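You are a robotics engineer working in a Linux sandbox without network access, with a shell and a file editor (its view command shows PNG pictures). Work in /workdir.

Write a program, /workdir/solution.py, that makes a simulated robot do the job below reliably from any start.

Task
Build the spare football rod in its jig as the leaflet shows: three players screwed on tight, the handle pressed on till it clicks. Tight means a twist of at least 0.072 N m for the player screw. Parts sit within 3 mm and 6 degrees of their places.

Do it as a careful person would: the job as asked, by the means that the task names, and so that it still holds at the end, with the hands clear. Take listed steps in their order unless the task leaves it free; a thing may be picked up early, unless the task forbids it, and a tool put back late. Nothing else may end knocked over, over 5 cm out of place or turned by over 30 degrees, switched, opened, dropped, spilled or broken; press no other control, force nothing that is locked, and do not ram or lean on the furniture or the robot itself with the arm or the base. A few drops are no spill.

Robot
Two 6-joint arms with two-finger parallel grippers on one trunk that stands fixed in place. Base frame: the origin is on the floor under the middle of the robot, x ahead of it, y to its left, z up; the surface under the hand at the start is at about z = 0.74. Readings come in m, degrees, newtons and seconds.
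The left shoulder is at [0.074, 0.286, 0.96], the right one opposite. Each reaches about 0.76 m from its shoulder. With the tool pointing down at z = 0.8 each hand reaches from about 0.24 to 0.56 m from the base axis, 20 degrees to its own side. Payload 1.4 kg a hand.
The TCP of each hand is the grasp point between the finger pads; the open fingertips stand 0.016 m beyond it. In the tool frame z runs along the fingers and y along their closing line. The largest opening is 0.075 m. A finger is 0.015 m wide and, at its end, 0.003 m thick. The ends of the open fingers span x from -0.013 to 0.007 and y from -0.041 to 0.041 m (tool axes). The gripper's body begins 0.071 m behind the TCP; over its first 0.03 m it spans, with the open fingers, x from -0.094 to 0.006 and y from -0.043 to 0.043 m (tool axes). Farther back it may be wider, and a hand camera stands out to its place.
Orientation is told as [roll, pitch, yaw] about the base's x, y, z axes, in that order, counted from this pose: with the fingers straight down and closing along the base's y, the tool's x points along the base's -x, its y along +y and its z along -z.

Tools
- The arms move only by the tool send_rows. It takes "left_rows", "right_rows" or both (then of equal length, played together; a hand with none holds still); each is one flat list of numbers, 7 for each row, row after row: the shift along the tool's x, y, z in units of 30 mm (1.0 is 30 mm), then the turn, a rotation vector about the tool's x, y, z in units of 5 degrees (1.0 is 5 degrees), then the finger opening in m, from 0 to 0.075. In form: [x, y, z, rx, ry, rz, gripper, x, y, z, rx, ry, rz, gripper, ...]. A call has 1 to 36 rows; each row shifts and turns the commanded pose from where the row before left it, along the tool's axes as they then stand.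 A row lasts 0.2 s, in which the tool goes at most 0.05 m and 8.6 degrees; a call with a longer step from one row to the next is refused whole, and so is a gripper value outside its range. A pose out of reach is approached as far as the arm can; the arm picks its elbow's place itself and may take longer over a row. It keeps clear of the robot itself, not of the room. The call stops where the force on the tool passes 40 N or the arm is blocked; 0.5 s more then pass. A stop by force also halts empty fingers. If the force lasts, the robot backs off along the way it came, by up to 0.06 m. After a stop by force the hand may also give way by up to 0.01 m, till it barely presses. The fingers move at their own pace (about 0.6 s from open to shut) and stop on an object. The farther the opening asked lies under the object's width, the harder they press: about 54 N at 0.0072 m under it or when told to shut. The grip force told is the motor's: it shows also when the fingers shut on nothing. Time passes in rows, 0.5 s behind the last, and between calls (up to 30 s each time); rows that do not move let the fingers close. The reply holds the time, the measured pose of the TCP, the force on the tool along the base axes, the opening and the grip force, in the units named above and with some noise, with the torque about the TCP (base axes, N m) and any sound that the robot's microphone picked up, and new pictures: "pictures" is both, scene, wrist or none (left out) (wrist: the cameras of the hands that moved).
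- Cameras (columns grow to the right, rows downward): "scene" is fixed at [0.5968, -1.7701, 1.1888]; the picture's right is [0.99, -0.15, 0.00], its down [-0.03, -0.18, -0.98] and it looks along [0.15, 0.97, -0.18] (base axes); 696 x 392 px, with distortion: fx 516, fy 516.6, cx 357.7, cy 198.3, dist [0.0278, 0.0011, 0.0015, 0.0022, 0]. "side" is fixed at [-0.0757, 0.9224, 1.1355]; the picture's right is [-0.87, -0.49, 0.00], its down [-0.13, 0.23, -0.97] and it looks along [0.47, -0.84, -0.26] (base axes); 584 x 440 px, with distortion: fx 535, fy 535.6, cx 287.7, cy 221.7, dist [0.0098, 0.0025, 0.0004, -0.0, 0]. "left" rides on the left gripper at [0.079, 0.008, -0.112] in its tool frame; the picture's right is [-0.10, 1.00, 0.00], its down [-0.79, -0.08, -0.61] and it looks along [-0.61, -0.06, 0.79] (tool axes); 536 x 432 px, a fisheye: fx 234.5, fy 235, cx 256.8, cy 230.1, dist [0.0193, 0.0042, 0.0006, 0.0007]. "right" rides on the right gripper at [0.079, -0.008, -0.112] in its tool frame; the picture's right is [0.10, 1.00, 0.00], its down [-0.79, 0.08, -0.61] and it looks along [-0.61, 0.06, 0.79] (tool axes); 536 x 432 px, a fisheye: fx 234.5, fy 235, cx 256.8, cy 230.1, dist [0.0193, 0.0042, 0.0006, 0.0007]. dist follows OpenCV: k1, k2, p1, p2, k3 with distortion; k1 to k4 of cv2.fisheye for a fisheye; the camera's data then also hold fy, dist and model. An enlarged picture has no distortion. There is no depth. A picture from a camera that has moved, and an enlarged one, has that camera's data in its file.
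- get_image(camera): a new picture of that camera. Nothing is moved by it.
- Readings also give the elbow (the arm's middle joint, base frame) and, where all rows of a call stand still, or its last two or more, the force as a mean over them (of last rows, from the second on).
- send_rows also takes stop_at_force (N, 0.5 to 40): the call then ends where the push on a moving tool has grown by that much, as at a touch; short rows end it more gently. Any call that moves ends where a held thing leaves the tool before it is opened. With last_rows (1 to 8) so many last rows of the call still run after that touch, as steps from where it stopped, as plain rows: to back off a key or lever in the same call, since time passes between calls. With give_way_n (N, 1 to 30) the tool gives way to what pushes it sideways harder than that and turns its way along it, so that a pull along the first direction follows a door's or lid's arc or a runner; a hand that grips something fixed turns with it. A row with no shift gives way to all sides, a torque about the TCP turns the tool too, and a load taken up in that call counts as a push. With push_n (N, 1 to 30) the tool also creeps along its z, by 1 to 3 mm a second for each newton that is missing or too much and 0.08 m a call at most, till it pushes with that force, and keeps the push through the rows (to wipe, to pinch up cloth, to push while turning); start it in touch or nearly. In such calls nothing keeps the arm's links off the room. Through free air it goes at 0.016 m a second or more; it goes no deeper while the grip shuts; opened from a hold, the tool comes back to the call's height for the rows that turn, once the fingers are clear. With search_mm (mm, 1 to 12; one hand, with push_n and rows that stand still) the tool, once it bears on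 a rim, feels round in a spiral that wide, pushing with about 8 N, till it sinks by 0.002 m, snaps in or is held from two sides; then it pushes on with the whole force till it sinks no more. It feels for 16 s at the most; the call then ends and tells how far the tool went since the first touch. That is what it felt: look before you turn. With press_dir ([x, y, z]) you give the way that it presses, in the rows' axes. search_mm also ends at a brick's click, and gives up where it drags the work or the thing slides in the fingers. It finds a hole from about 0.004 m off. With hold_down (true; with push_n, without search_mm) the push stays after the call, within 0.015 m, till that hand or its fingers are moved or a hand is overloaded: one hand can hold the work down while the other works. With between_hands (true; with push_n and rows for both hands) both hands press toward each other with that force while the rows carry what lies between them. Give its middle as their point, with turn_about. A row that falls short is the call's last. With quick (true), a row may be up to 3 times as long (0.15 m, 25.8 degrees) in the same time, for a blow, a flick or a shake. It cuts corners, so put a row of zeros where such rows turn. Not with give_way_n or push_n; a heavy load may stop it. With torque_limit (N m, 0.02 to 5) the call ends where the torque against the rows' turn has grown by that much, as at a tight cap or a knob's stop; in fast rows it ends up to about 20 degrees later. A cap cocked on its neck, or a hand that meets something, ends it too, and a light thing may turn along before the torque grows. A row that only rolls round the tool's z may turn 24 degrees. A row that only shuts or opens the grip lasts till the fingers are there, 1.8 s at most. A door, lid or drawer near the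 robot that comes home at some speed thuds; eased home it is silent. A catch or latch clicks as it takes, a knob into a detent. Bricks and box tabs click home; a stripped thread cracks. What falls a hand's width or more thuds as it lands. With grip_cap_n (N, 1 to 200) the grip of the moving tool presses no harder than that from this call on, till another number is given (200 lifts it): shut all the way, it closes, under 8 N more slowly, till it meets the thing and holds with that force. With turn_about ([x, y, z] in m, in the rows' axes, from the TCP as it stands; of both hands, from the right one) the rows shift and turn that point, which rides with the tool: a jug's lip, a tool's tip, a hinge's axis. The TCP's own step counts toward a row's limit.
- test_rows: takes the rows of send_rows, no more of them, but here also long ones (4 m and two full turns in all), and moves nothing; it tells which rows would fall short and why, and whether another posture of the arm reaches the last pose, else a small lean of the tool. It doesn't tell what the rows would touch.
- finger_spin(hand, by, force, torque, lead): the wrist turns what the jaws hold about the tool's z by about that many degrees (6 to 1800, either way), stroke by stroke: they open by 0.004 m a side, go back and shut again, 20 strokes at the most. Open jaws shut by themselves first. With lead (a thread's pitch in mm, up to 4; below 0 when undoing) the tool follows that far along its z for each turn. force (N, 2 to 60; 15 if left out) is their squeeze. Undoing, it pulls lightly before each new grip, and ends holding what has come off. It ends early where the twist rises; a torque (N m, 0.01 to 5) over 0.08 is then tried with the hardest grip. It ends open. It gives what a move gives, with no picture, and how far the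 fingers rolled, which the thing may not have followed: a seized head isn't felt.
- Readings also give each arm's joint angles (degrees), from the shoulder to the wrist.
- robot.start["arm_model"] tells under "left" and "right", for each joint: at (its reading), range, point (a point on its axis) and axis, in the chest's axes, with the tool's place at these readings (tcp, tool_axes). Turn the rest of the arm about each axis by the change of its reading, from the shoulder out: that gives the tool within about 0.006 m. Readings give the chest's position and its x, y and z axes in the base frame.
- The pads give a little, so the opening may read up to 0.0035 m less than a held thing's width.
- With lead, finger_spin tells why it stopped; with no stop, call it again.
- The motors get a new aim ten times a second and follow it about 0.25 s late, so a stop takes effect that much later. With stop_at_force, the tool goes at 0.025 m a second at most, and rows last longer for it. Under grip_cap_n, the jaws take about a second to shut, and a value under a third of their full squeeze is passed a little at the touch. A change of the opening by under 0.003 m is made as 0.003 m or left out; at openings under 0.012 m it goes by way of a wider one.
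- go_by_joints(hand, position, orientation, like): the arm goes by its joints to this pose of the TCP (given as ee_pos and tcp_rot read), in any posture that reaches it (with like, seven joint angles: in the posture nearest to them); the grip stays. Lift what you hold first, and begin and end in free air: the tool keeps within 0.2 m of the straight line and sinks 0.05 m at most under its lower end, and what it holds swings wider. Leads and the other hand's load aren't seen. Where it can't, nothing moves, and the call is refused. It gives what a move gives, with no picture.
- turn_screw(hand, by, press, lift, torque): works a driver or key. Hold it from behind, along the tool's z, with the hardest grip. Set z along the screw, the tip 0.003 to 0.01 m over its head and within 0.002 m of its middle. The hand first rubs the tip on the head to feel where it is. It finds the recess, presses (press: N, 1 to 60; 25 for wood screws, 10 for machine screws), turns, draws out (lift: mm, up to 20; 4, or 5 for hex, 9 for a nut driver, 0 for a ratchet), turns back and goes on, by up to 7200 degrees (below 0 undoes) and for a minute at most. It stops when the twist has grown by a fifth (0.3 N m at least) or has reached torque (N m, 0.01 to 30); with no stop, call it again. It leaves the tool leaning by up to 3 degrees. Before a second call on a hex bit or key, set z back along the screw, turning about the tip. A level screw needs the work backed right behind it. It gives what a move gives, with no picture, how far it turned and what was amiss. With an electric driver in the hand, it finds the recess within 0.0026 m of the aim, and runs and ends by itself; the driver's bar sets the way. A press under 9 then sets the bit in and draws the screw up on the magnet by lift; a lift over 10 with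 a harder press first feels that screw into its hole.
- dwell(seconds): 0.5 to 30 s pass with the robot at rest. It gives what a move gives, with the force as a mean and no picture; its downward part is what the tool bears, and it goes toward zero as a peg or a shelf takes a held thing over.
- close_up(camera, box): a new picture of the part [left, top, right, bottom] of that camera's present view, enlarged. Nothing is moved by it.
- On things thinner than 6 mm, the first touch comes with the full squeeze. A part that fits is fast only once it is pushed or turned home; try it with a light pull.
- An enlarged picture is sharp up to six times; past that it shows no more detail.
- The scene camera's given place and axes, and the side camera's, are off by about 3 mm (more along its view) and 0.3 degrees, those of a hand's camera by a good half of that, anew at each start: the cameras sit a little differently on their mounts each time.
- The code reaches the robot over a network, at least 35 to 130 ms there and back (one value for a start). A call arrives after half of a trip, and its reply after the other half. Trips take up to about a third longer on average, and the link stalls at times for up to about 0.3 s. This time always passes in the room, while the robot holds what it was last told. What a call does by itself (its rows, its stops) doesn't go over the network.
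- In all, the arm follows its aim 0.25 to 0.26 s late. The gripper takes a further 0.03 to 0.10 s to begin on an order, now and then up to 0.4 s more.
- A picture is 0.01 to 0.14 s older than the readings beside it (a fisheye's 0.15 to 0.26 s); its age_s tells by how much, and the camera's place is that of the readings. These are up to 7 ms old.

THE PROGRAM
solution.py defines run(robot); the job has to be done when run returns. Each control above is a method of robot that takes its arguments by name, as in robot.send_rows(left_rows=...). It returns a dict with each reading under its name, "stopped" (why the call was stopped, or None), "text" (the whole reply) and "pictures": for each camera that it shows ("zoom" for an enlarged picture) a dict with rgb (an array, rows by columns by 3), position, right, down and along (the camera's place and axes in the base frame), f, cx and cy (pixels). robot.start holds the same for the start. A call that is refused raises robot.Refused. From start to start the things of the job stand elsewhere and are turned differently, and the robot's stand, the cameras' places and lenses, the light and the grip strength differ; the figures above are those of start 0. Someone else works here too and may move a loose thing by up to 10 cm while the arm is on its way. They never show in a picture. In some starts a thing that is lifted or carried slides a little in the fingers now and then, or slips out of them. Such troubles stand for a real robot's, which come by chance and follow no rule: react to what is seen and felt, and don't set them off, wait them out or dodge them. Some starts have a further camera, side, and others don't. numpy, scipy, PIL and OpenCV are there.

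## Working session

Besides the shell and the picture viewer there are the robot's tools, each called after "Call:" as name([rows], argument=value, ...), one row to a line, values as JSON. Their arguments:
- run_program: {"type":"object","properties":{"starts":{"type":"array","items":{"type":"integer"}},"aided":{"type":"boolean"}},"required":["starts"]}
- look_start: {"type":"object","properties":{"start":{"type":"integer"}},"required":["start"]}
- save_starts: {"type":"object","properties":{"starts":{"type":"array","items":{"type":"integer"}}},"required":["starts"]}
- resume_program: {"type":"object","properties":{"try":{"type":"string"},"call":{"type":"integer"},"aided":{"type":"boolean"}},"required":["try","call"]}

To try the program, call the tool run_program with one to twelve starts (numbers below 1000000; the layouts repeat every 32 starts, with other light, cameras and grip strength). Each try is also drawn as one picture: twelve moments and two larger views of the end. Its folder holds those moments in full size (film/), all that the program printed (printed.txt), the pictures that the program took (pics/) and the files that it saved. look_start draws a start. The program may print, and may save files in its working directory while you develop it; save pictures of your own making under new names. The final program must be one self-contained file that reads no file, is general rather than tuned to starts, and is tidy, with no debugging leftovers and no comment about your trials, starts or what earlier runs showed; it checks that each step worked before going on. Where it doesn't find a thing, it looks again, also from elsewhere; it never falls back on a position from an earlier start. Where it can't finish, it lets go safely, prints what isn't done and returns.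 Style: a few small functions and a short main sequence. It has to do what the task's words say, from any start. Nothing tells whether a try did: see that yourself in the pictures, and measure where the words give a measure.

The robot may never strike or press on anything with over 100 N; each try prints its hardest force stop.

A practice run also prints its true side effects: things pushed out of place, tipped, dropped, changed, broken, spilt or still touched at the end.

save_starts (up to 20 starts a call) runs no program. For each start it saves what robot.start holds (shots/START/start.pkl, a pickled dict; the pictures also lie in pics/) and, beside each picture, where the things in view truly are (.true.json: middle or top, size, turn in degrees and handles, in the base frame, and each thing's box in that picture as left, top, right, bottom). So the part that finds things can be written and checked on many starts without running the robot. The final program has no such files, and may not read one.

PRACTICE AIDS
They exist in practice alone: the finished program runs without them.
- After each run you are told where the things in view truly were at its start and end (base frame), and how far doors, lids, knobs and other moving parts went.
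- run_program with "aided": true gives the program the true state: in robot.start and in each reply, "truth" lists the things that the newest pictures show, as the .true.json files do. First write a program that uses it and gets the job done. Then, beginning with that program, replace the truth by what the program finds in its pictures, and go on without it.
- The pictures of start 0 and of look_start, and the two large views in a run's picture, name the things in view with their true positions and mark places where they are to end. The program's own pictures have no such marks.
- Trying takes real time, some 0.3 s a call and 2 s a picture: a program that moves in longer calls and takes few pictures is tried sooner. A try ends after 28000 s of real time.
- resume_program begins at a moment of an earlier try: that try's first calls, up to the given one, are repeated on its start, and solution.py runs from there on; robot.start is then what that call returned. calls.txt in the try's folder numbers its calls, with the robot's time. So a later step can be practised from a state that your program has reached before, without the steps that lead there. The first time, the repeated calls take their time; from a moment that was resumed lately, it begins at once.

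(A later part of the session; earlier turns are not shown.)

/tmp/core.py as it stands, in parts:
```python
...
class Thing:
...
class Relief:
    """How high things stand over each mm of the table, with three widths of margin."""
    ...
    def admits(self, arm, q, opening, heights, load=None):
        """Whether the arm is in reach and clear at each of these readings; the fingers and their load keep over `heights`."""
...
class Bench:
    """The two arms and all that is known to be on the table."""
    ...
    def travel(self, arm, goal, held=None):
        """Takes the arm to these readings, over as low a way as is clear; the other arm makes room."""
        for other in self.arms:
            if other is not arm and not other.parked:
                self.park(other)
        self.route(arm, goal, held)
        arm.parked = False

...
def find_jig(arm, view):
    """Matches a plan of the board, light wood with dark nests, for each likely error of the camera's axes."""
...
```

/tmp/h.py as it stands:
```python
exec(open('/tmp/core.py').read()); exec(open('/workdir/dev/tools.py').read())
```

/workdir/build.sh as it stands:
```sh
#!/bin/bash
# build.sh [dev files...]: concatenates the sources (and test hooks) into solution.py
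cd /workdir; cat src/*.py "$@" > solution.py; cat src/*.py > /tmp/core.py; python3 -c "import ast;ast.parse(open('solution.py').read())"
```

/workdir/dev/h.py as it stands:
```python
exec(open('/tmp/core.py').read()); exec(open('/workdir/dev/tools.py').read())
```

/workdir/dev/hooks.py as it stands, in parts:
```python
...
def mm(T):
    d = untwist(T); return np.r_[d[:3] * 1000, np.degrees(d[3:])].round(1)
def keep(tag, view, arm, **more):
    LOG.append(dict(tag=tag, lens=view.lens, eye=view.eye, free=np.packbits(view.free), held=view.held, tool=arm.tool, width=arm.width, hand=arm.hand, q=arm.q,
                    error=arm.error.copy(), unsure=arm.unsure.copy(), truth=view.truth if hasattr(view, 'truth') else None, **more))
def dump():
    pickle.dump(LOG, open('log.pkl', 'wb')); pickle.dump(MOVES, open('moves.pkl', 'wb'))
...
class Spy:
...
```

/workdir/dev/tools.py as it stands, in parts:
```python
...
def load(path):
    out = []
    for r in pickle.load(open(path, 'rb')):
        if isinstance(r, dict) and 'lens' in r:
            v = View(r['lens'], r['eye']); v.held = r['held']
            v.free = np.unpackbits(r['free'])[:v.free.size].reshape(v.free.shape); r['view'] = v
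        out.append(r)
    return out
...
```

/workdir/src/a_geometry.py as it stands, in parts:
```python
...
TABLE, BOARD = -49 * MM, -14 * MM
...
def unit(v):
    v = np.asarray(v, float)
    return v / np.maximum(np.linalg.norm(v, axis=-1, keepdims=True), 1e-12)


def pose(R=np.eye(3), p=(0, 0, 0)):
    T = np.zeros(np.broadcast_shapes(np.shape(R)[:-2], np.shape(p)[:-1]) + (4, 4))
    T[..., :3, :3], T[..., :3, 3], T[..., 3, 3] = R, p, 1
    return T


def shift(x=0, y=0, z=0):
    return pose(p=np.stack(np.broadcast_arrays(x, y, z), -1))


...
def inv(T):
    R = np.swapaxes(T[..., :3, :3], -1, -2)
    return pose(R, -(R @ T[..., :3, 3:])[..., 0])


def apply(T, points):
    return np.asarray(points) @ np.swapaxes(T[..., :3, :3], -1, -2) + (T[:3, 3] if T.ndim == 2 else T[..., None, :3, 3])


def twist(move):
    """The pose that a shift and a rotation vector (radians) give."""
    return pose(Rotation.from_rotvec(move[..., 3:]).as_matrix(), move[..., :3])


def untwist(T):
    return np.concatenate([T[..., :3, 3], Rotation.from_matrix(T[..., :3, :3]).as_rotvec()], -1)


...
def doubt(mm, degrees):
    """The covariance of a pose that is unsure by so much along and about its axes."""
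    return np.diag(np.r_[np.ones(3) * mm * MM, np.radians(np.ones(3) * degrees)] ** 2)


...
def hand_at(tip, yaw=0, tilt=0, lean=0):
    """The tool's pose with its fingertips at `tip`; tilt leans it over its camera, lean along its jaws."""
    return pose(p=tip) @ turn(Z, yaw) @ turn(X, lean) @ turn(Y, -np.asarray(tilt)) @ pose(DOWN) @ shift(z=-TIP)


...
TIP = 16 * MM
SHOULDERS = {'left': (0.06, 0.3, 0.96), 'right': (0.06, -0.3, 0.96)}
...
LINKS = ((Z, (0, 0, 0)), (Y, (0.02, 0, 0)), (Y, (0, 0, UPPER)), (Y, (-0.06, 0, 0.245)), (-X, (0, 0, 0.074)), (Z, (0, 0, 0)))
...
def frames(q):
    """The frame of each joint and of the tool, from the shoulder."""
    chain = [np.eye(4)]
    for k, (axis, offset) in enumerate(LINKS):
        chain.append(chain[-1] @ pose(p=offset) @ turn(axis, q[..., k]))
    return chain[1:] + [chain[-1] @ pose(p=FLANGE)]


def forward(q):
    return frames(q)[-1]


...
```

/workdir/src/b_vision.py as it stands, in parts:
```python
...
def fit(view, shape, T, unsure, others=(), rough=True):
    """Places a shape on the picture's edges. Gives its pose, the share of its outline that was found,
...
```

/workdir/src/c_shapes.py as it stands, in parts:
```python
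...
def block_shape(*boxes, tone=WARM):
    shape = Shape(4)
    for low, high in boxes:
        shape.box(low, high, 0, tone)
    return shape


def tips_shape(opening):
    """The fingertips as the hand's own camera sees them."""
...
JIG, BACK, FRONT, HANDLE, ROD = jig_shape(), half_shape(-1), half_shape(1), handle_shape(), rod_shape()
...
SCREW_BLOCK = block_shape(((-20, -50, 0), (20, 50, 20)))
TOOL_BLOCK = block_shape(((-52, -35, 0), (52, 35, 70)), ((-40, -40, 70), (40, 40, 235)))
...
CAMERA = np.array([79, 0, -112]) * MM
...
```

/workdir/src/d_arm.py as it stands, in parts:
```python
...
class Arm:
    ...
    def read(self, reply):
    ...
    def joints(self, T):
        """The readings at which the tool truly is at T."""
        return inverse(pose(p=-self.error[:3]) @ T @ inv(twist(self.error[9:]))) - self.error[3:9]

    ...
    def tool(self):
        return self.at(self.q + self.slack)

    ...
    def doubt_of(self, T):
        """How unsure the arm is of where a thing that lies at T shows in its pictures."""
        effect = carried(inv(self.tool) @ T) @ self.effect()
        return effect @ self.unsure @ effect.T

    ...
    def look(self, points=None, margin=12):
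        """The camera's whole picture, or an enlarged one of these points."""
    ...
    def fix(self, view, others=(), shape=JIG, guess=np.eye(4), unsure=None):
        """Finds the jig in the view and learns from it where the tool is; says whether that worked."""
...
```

View /tmp/a.png

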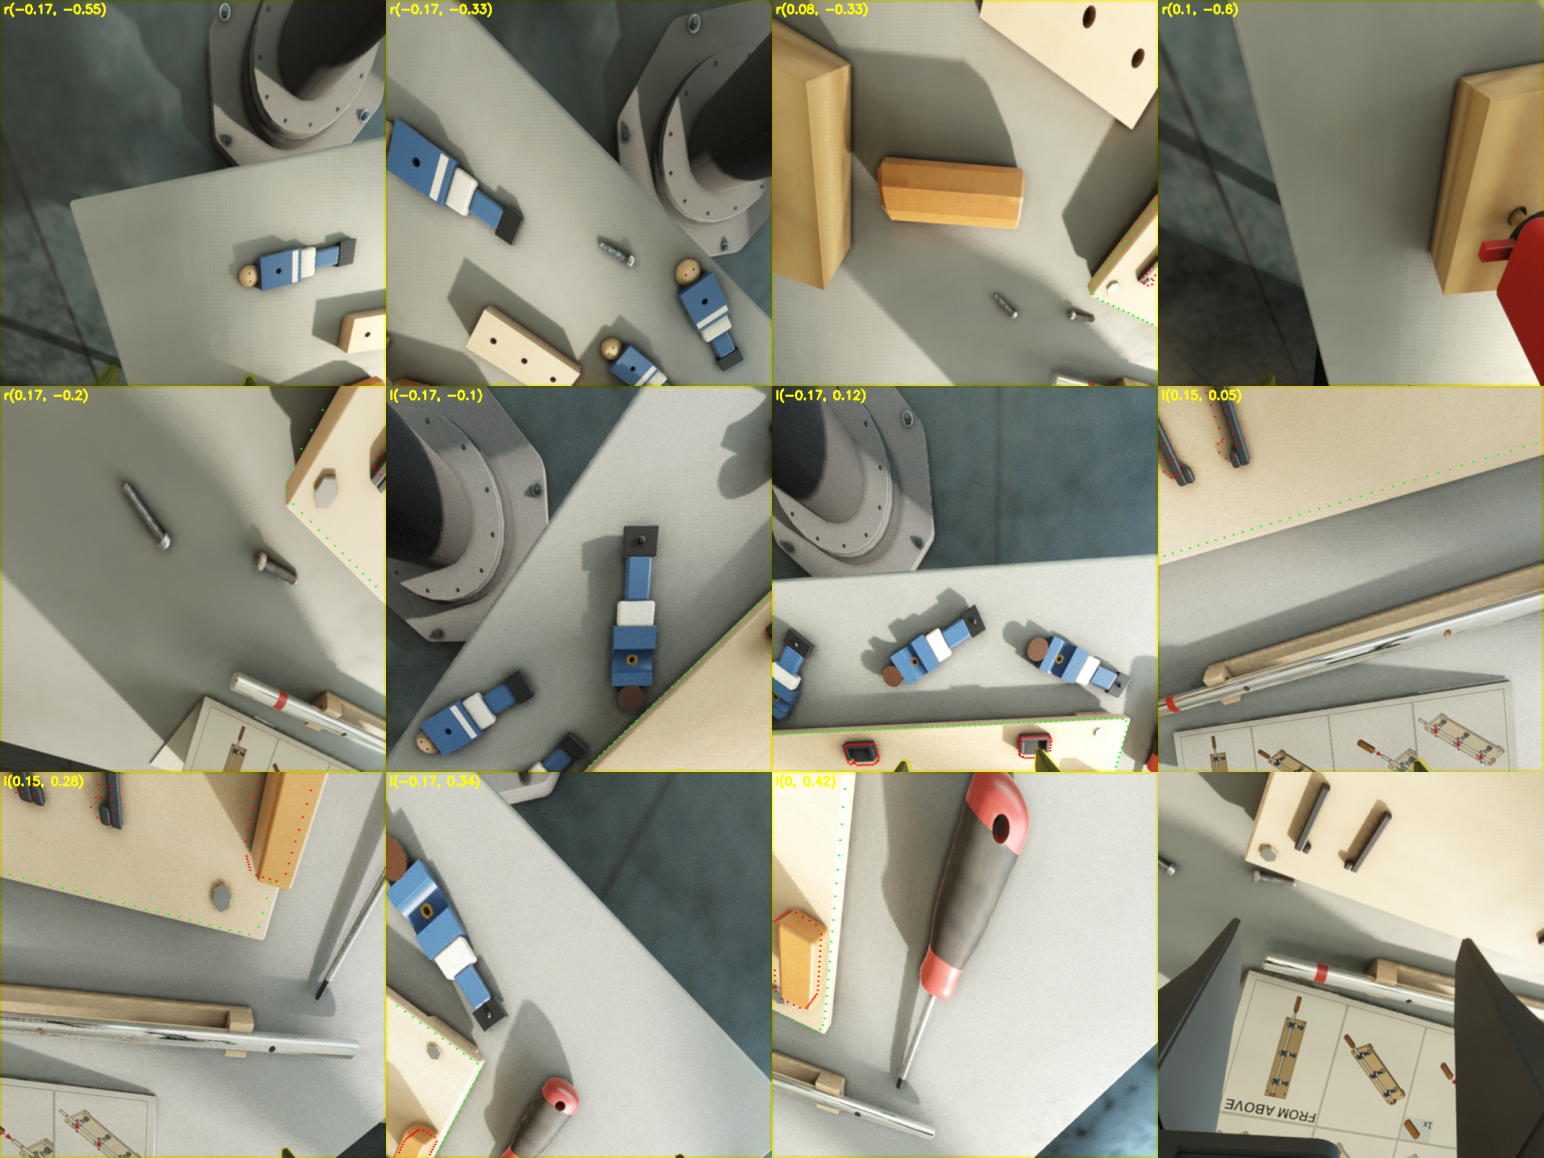

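```bash
cd /workdir && cat > dev/e7.py <<'EOF'

def run(robot):
    robot = Spy(robot)
    bench = Bench(robot)
    bench.things += [Thing(SCREW_BLOCK, shift(-.055, -.33, TABLE)), Thing(TOOL_BLOCK, shift(.06, -.48, TABLE)),
                     Thing(block_shape(((230, -350, 0), (400, 400, 270)), ((-250, -700, 0), (250, 500, 40))), shift(z=TABLE))]
    relief = Relief(bench.things); rng = np.random.default_rng(1)
    try:
        for a in bench.arms:
            find_jig(a, a.look())
        for a in bench.arms:
            n = 0
            while n < 26:
                P = np.array([-.025, rng.choice([-.19, 0, .19]), BOARD])
                H = hand_at(np.zeros(3), rng.uniform(-130, 130), rng.uniform(-25, 50), rng.normal() * 10)
                T = pose(p=P - apply(H, CAMERA + rng.uniform(.16, .26) * unit((-rng.uniform(.1, .5), 0, 1)))) @ H
                if not relief.admits(a, a.joints(T)[None], .075, relief.wide)[0]: continue
                n += 1
                try: bench.travel(a, a.joints(T))
                except Trouble as e: print(e); continue
                before = a.tool
                v = a.look(P + [[-.07, -.08, 0], [.07, .08, 0], [-.07, .08, 0], [.07, -.08, 0]])
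                seen, share, info = fit(v, JIG, np.eye(4), 3 * a.doubt_of(np.eye(4)))
                keep('jig', v, a, true=inv(seen) @ a.tool, share=share, slack=a.slack.copy(), told=a.told, lead=a.aim - a.q)
                a.fix(v)
                if n % 9 == 1:
                    v = a.look(apply(a.tool, [(0, side * 0.045, z) for side in (1, -1) for z in (TIP, -0.02)])); keep('finger', v, a)
    finally:
        dump()
EOF
./build.sh dev/hooks.py dev/e7.py
```

```text
(no output)
```

Call:
run_program(starts=[1,10], aided=true)

```text
start 1: the program ran to its end; ended at 277 s after 167 calls; force stops 0; side effects: none; picture: runs/013_start1/film.png
truly, at the start (base frame, m): drilled steel rod middle [0.632, 0.296, 0.762], turned 95.0 degrees; player back half middle [0.354, 0.423, 0.749], turned 157.0 degrees; player front half middle [0.304, -0.02, 0.747], turned 162.0 degrees; player back half middle [0.333, 0.276, 0.749], turned -153.0 degrees; player front half middle [0.382, -0.03, 0.747], turned 179.0 degrees; player back half middle [0.355, 0.115, 0.749], turned -135.0 degrees; player front half middle [0.355, -0.252, 0.747], turned -176.0 degrees; player screw middle [0.316, -0.123, 0.743], turned -150.0 degrees; rod handle middle [0.528, -0.181, 0.756], turned -71.0 degrees; screw block middle [0.435, -0.14, 0.75], turned -90.0 degrees; electric cross screwdriver middle [0.55, -0.291, 0.899], turned 0.0 degrees; way bar (green end pushed in: it drives in; red: o middle [0.55, -0.296, 0.848], slid to 0.005 (shut -0.005, open 0.005); electric cross screwdriver shaft middle [0.55, -0.29, 0.795], turned to -0.0 degrees (shut 0.0, open 360.0); rod rest middle [0.632, 0.296, 0.751], turned -85.0 degrees; tool block middle [0.55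, -0.29, 0.775], turned 0.0 degrees
truly, at the end (base frame, m): drilled steel rod middle [0.632, 0.296, 0.762], turned 95.0 degrees; player back half middle [0.354, 0.423, 0.749], turned 157.0 degrees; player front half middle [0.304, -0.02, 0.747], turned 162.0 degrees; player back half middle [0.333, 0.276, 0.749], turned -153.0 degrees; player front half middle [0.382, -0.03, 0.747], turned 179.0 degrees; player back half middle [0.355, 0.115, 0.749], turned -135.0 degrees; player front half middle [0.355, -0.252, 0.747], turned -176.0 degrees; player screw middle [0.578, -0.019, 0.743], turned 26.0 degrees; player screw middle [0.316, -0.123, 0.743], turned -150.0 degrees; rod handle middle [0.528, -0.181, 0.756], turned -71.0 degrees; screw block middle [0.435, -0.14, 0.75], turned -90.0 degrees; electric cross screwdriver middle [0.55, -0.291, 0.899], turned 0.0 degrees; way bar (green end pushed in: it drives in; red: o middle [0.55, -0.296, 0.848], slid to 0.005 (shut -0.005, open 0.005); electric cross screwdriver shaft middle [0.55, -0.29, 0.795], turned to -0.0 degrees (shut 0.0, open 360.0); tool block middle [0.55, -0.29, 0.775], turned 0.0 degrees; cross screwdriver middle [0.48, 0.545, 0.755], turned 0.0 degrees
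truly, parts that move: way bar (green end pushed in: it drives in; red: o slides from -5 (shut) to 5 (open) mm: 5 at the start, 5 to 5 on the way, 5 at the end; electric cross screwdriver shaft turns from 0 (shut) to 360 (open) degrees: -0 at the start, -0 to -0 on the way, -0 at the end

start 10: the program ran to its end; ended at 239 s after 166 calls; force stops 0; side effects: none; picture: runs/013_start10/film.png
truly, at the start (base frame, m): drilled steel rod middle [0.674, 0.071, 0.762], turned 91.0 degrees; player back half middle [0.467, 0.413, 0.749], turned -75.0 degrees; player front half middle [0.383, -0.037, 0.747], turned -143.0 degrees; player back half middle [0.417, 0.281, 0.749], turned 17.0 degrees; player front half middle [0.405, -0.215, 0.747], turned -6.0 degrees; player back half middle [0.406, 0.089, 0.749], turned -151.0 degrees; player front half middle [0.468, -0.379, 0.747], turned 116.0 degrees; player screw middle [0.617, -0.13, 0.743], turned -178.0 degrees; player screw middle [0.488, -0.316, 0.743], turned -121.0 degrees; player screw middle [0.35, -0.177, 0.743], turned 140.0 degrees; rod handle middle [0.601, -0.274, 0.756], turned -93.0 degrees; screw block middle [0.485, -0.24, 0.75], turned -90.0 degrees; electric cross screwdriver middle [0.6, -0.391, 0.899], turned 0.0 degrees; way bar (green end pushed in: it drives in; red: o middle [0.6, -0.396, 0.848], slid to 0.005 (shut -0.005, open 0.005); electric cross screwdriver shaft middle [0.6, -0.39, 0.795], turned to -0.0 degrees (shut 0.0, open 360.0); tool block middle [0.6, -0.39, 0.775], turned 0.0 degrees
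truly, at the end (base frame, m): drilled steel rod middle [0.674, 0.071, 0.762], turned 91.0 degrees; player back half middle [0.467, 0.413, 0.749], turned -75.0 degrees; player front half middle [0.383, -0.037, 0.747], turned -143.0 degrees; player back half middle [0.417, 0.281, 0.749], turned 17.0 degrees; player front half middle [0.405, -0.215, 0.747], turned -6.0 degrees; player back half middle [0.406, 0.089, 0.749], turned -151.0 degrees; player front half middle [0.468, -0.379, 0.747], turned 116.0 degrees; player screw middle [0.617, -0.13, 0.743], turned -178.0 degrees; player screw middle [0.488, -0.316, 0.743], turned -121.0 degrees; player screw middle [0.35, -0.177, 0.743], turned 140.0 degrees; rod handle middle [0.601, -0.274, 0.756], turned -93.0 degrees; rod rest middle [0.674, 0.071, 0.751], turned -89.0 degrees; screw block middle [0.485, -0.24, 0.75], turned -90.0 degrees; spare rod leaflet middle [0.858, -0.007, 0.873], turned -94.0 degrees; cross screwdriver middle [0.645, 0.474, 0.755], turned 20.0 degrees
truly, parts that move: way bar (green end pushed in: it drives in; red: o slides from -5 (shut) to 5 (open) mm: 5 at the start, 5 to 5 on the way, 5 at the end; electric cross screwdriver shaft turns from 0 (shut) to 360 (open) degrees: -0 at the start, -0 to -0 on the way, -0 at the end
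```

```bash
cd /workdir && cat > dev/fit_arm.py <<'EOF'
exec(open('/workdir/dev/h.py').read())
from scipy.optimize import least_squares
def torques(q):
    ch=frames(q); tool=ch[-1]
    masses=[(0.9,ch[1]@shift(z=.15)),(0.7,ch[2]@shift(-.05,0,.12)),(0.15,ch[3]@shift(z=.05)),(0.7,tool@shift(-.04,0,-.1))]
    first=[1,2,3,5]
    out=[]
    for j,(axis,_) in enumerate(LINKS):
        ax=ch[j][...,:3,:3]@axis
        out.append(sum((np.cross(M[...,:3,3]-ch[j][...,:3,3],-9.8*m*Z)*ax).sum(-1) for (m,M),f in zip(masses,first) if f>=j))
    return np.stack(out,-1)
for run,org in (('013_start1',(.49,.19)),('013_start10',(.54,.09))):
    L=load(f'/workdir/runs/{run}/log.pkl')
    for hand in ('left','right'):
        D=[r for r in L if r['tag']=='jig' and r['hand']==hand and r['share']>.6]
        q=np.array([r['q'] for r in D]); T=np.array([r['true'] for r in D]); sl=np.array([r['slack'] for r in D]); tau=torques(q)
        sl2=-np.sign(np.array([r['lead'] for r in D]))
        def model(p,use):
            dq=p[3:9]+use[0]*p[9:15]*tau+use[1]*p[15:21]*sl2+use[3]*p[27:33]*np.tanh(tau/.05)+use[4]*p[33:39]*np.radians(q)
            return pose(p=p[:3]/1000)@forward(q+dq)@twist(np.r_[p[21:24]/1000,np.radians(p[24:27])]*use[2])
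        print(run,hand,len(D),'true',(np.array(SHOULDERS[hand])[:2]-org)*1000)
        for use in ((0,0,0,0,0),(0,1,1,0,0),(1,1,1,0,0),(1,1,1,1,0),(1,1,1,1,1)):
            res=lambda p:(untwist(inv(model(p,use))@T)*np.r_[[1000]*3,[57.3*3]*3])
            r=least_squares(lambda p:np.r_[res(p).ravel(),p[3:]*.15],np.zeros(39),loss='soft_l1')
            e=res(r.x); p=r.x
            print('  ',use,'rms',e.std(0).round(1),'base',p[:3].round(0),'off',p[3:9].round(1))
            if use==(1,1,1,1,0): print('      sag',p[9:15].round(2),'play',p[15:21].round(2),'tool',p[21:27].round(1),'gplay',p[27:33].round(2))
        for r in L:
            if r['tag']=='finger' and r['hand']==hand:
                v=r['view']; v.eye=r['held']; v.free[3:-3,3:-3]=1
                S,sh,_=fit(v,tips_shape(r['width']),np.eye(4),doubt(2,.01)); print('      finger',mm(inv(S))[:3],round(sh,2),r['width'])
EOF
python3 dev/fit_arm.py
```

```text
013_start1 left 26 true [-430.  110.]
   (0, 0, 0, 0, 0) rms [1.5 1.3 1.  1.4 1.2 0.6] base [-420.  113.  174.] off [ 0.1 -0.2  1.3  2.3 -0.3 -3.5]
   (0, 1, 1, 0, 0) rms [0.8 0.7 0.8 1.4 1.1 0.6] base [-422.  114.  174.] off [ 0.2 -0.   0.9  2.7 -0.5 -2.6]
   (1, 1, 1, 0, 0) rms [0.5 0.8 0.7 1.3 1.  0.5] base [-422.  113.  174.] off [ 0.3 -0.5 -0.9  2.7 -0.4 -2.6]
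   (1, 1, 1, 1, 0) rms [0.5 0.8 0.7 1.3 1.  0.5] base [-422.  113.  175.] off [ 0.3 -0.2 -0.5  2.7 -0.5 -2.6]
      sag [ 0.    0.06  0.54  0.6   1.39 -0.04] play [ 0.11  0.08  0.06 -0.01  0.    0.08] tool [-1.1 -2.4  1.8  0.1 -0.5 -0.7] gplay [-0.   -0.19 -0.46  0.05 -0.2  -0.81]
   (1, 1, 1, 1, 1) rms [0.5 0.6 0.6 1.1 0.9 0.5] base [-423.  113.  173.] off [ 0.3 -1.   1.1  2.9 -0.4 -2.6]
      finger [-2.5 -0.2  2.3] 0.8 0.0752
      finger [ 0.8 -2.   1.6] 0.79 0.0752
      finger [ 1.2 -1.4  1.4] 0.79 0.0752
013_start1 right 26 true [-430. -490.]
   (0, 0, 0, 0, 0) rms [2.1 2.2 0.9 0.8 0.7 0.5] base [-435. -486.  173.] off [-0.   0.3  0.3 -0.2 -0.8 -0.8]
   (0, 1, 1, 0, 0) rms [0.9 0.5 0.5 0.8 0.7 0.4] base [-437. -490.  178.] off [ 0.1  0.6 -0.1 -0.1 -0.8  0. ]
   (1, 1, 1, 0, 0) rms [0.6 0.6 0.5 0.6 0.6 0.4] base [-437. -489.  176.] off [ 0.1 -0.4 -0.6  0.  -0.8  0. ]
   (1, 1, 1, 1, 0) rms [0.5 0.5 0.5 0.7 0.6 0.4] base [-437. -489.  176.] off [ 0.1 -0.2 -0.3  0.1 -0.7  0. ]
      sag [ 0.    0.08  0.17  0.78 -0.24 -0.01] play [0.17 0.01 0.01 0.04 0.07 0.08] tool [-1.6  1.   6.4  0.  -0.1 -0.8] gplay [-0.   -0.22 -0.27 -0.04  0.2  -0.23]
   (1, 1, 1, 1, 1) rms [0.5 0.5 0.4 0.6 0.6 0.4] base [-434. -489.  170.] off [ 0.1 -1.4  1.2  1.5 -0.8  0.1]
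      finger [-1.1  1.   4.9] 0.77 0.0752
      finger [-1.6  0.5  5.9] 0.7 0.0752
      finger [-1.   1.2  5.3] 0.74 0.0752
013_start10 left 26 true [-480.  210.]
   (0, 0, 0, 0, 0) rms [1.8 1.3 1.3 1.3 1.3 0.8] base [-472.  211.  170.] off [ 0.5 -0.6  1.   2.7 -1.6  0.3]
   (0, 1, 1, 0, 0) rms [1.1 0.6 0.9 1.4 1.2 0.8] base [-474.  212.  173.] off [ 0.6  0.1  0.4  2.8 -1.6 -0.2]
   (1, 1, 1, 0, 0) rms [0.7 0.6 0.9 1.  1.1 0.8] base [-475.  212.  170.] off [ 0.7 -0.8 -1.6  3.  -1.6 -0.2]
   (1, 1, 1, 1, 0) rms [0.7 0.7 0.9 1.  1.  0.7] base [-475.  212.  170.] off [ 0.7 -0.4 -0.9  3.  -1.6 -0.2]
      sag [ 0.    0.1   0.57  0.76 -0.1   0.03] play [ 0.16  0.1   0.06 -0.02  0.13 -0.01] tool [-1.4 -1.1  1.4  0.2 -0.3  0.7] gplay [-0.   -0.42 -0.86 -0.06 -0.16  0.59]
   (1, 1, 1, 1, 1) rms [0.5 0.5 0.8 0.9 1.  0.6] base [-474.  211.  167.] off [ 0.7 -1.9  1.6  3.8 -1.6 -0.1]
      finger [-2.1  0.1  2.6] 0.81 0.0751
      finger [-1.1  0.7  2.4] 0.8 0.0751
      finger [ 0.3 -0.5  1. ] 0.82 0.0751
013_start10 right 25 true [-480. -390.]
   (0, 0, 0, 0, 0) rms [1.6 2.5 1.3 1.3 0.8 0.6] base [-472. -580.  170.] off [ 0.2  1.  -1.2  5.3 -1.6 -0.7]
   (0, 1, 1, 0, 0) rms [0.9 1.3 0.7 1.3 0.8 0.5] base [-475. -584.  180.] off [ 0.3  2.4 -2.   4.8 -1.5  0.1]
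   (1, 1, 1, 0, 0) rms [1.  1.3 0.7 1.2 0.8 0.4] base [-474. -583.  178.] off [ 0.2  1.7 -1.1  4.9 -1.5  0.1]
   (1, 1, 1, 1, 0) rms [1.  1.3 0.7 1.2 0.8 0.4] base [-474. -583.  179.] off [ 0.2  0.8 -0.5  2.6 -1.5  0.1]
      sag [-0.    0.05 -0.23  0.12 -0.6  -0.03] play [ 0.19  0.13 -0.01  0.04  0.05  0.02] tool [-0.2  1.2  3.7  0.1 -0.2 -0.8] gplay [ 0.    0.81 -0.51  2.38  0.23 -0.37]
   (1, 1, 1, 1, 1) rms [ 9.3  4.5 21.6  4.7  5.1  2.3] base [-268. -412.  -19.] off [  -2.  -102.9  105.5   55.5   -1.9    1.2]
      finger [0.4 1.1 0.2] 0.75 0.0751
      finger [ 0.   0.9 -0. ] 0.75 0.0751
      finger [0.3 1.5 0.2] 0.81 0.0751
```

```bash
cd /workdir && python3 - <<'EOF'
exec(open('/workdir/dev/h.py').read())
L=pickle.load(open('runs/004_start1/log.pkl','rb'))
r=L[14][1]; print(r.keys()); print(r['text'][:600]); print({k:v for k,v in r['pictures']['zoom'].items() if k!='rgb'})
r=[l for l in L if l[0]=='finger'][0][1]; print(r.keys()); print({k:v for k,v in r['pictures']['right'].items() if k!='rgb'})
L=load('runs/013_start1/log.pkl')
print(np.array([r['held'][:3,3]*1000 for r in L if r['hand']=='left']).round(1).T)
EOF
```

```text
dict_keys(['stopped', 'text', '2.03 times; it has an f, cx and cy of its own', 'pictures'])
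2.03 times; it has an f, cx and cy of its own
{'position': array([0.372, 0.196, 0.897]), 'right': array([0.084, 0.996, 0.034]), 'down': array([ 0.468, -0.069,  0.881]), 'along': array([ 0.88 , -0.058, -0.471]), 'f': 475.0, 'cx': 251.7, 'cy': 536.5, 'age_s': 0.258}
dict_keys(['stopped', 'text', 'taken', 'pictures'])
{'position': array([ 0.425, -0.192,  0.948]), 'right': array([-0.996, -0.068, -0.056]), 'down': array([-0.074,  0.3  ,  0.951]), 'along': array([-0.048,  0.952, -0.304]), 'f': 234.5, 'cx': 256.8, 'cy': 230.1, 'fy': 235.0, 'dist': array([0.019, 0.004, 0.001, 0.001]), 'model': 'fisheye', 'age_s': 0.209}
[[  80.5   80.5   77.2   77.2   78.2   77.6   78.8   78.5   77.2   76.2   77.1   77.1   79.3   77.6   79.5   77.6   77.5   79.5   77.4   77.2   76.9   76.9   77.7   77.2   80.    77.2   77.2   80.3
    77.4]
 [   6.2    6.2    7.6    9.1    6.1    6.2    5.8    5.6    8.6    7.6    7.6    7.6    5.9    8.5    5.9    6.1    9.3    6.     7.3    7.1    7.3    7.3    6.6    8.6    6.8    8.6    6.3    5.6
     9. ]
 [-113.5 -113.4 -112.3 -111.8 -113.3 -113.2 -113.  -112.6 -112.3 -112.6 -112.9 -113.  -113.5 -113.6 -112.9 -112.2 -111.8 -113.7 -111.6 -111.9 -112.9 -112.9 -111.8 -112.  -113.5 -112.8 -111.8 -113.9
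  -113.1]]
```

```bash
cd /workdir && ls -la . src dev && cat build.sh && wc -l src/*.py
```

```text
.:
total 84
drwxr-xr-x  8 agent agent  4096 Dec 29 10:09 .
drwxr-xr-x 22 root  root   4096 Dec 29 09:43 ..
-rwxr-xr-x  1 agent agent   235 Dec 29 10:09 build.sh
drwxr-xr-x  2 agent agent  4096 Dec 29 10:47 dev
-rw-r--r--  1 agent agent   639 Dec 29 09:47 mont.py
drwxr-xr-x  2 agent agent  4096 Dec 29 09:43 pics
drwxr-xr-x 16 agent agent  4096 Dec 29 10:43 runs
drwxr-xr-x 14 agent agent  4096 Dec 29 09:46 shots
-rw-r--r--  1 agent agent 40007 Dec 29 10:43 solution.py
drwxr-xr-x  2 agent agent  4096 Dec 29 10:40 src
drwxr-xr-x  3 agent agent  4096 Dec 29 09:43 start0

dev:
total 92
drwxr-xr-x 2 agent agent 4096 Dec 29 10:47 .
drwxr-xr-x 8 agent agent 4096 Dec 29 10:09 ..
-rw-r--r-- 1 agent agent 3570 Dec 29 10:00 calib.py
-rw-r--r-- 1 agent agent 1745 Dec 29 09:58 dbg.py
-rw-r--r-- 1 agent agent 1444 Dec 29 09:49 e1.py
-rw-r--r-- 1 agent agent 2895 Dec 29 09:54 e2.py
-rw-r--r-- 1 agent agent 1467 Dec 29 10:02 e3.py
-rw-r--r-- 1 agent agent 3139 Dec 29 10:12 e4.py
-rw-r--r-- 1 agent agent  873 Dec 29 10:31 e5.py
-rw-r--r-- 1 agent agent 1950 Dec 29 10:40 e6.py
-rw-r--r-- 1 agent agent 1586 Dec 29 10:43 e7.py
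-rw-r--r-- 1 agent agent 2069 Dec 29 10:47 fit_arm.py
-rw-r--r-- 1 agent agent  880 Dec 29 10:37 fit_finger.py
-rw-r--r-- 1 agent agent 2164 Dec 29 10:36 fit_halves.py
-rw-r--r-- 1 agent agent 2109 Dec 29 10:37 fit_rest.py
-rw-r--r-- 1 agent agent   78 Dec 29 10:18 h.py
-rw-r--r-- 1 agent agent 1613 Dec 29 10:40 hooks.py
-rw-r--r-- 1 agent agent 1738 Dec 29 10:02 kin.py
-rw-r--r-- 1 agent agent 1394 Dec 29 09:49 mv.py
-rw-r--r-- 1 agent agent 3983 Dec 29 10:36 tools.py
-rw-r--r-- 1 agent agent 9581 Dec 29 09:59 vis.py

src:
total 60
drwxr-xr-x 2 agent agent  4096 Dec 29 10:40 .
drwxr-xr-x 8 agent agent  4096 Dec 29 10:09 ..
-rw-r--r-- 1 agent agent  5196 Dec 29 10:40 a_geometry.py
-rw-r--r-- 1 agent agent 10283 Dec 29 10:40 b_vision.py
-rw-r--r-- 1 agent agent  5491 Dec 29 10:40 c_shapes.py
-rw-r--r-- 1 agent agent  8911 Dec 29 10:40 d_arm.py
-rw-r--r-- 1 agent agent  5317 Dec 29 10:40 e_bench.py
-rw-r--r-- 1 agent agent  1610 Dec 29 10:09 f_find.py
#!/bin/bash
# build.sh [dev files...]: concatenates the sources (and test hooks) into solution.py
cd /workdir; cat src/*.py "$@" > solution.py; cat src/*.py > /tmp/core.py; python3 -c "import ast;ast.parse(open('solution.py').read())"
  143 src/a_geometry.py
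  194 src/b_vision.py
  116 src/c_shapes.py
  177 src/d_arm.py
  103 src/e_bench.py
   24 src/f_find.py
  757 total
```

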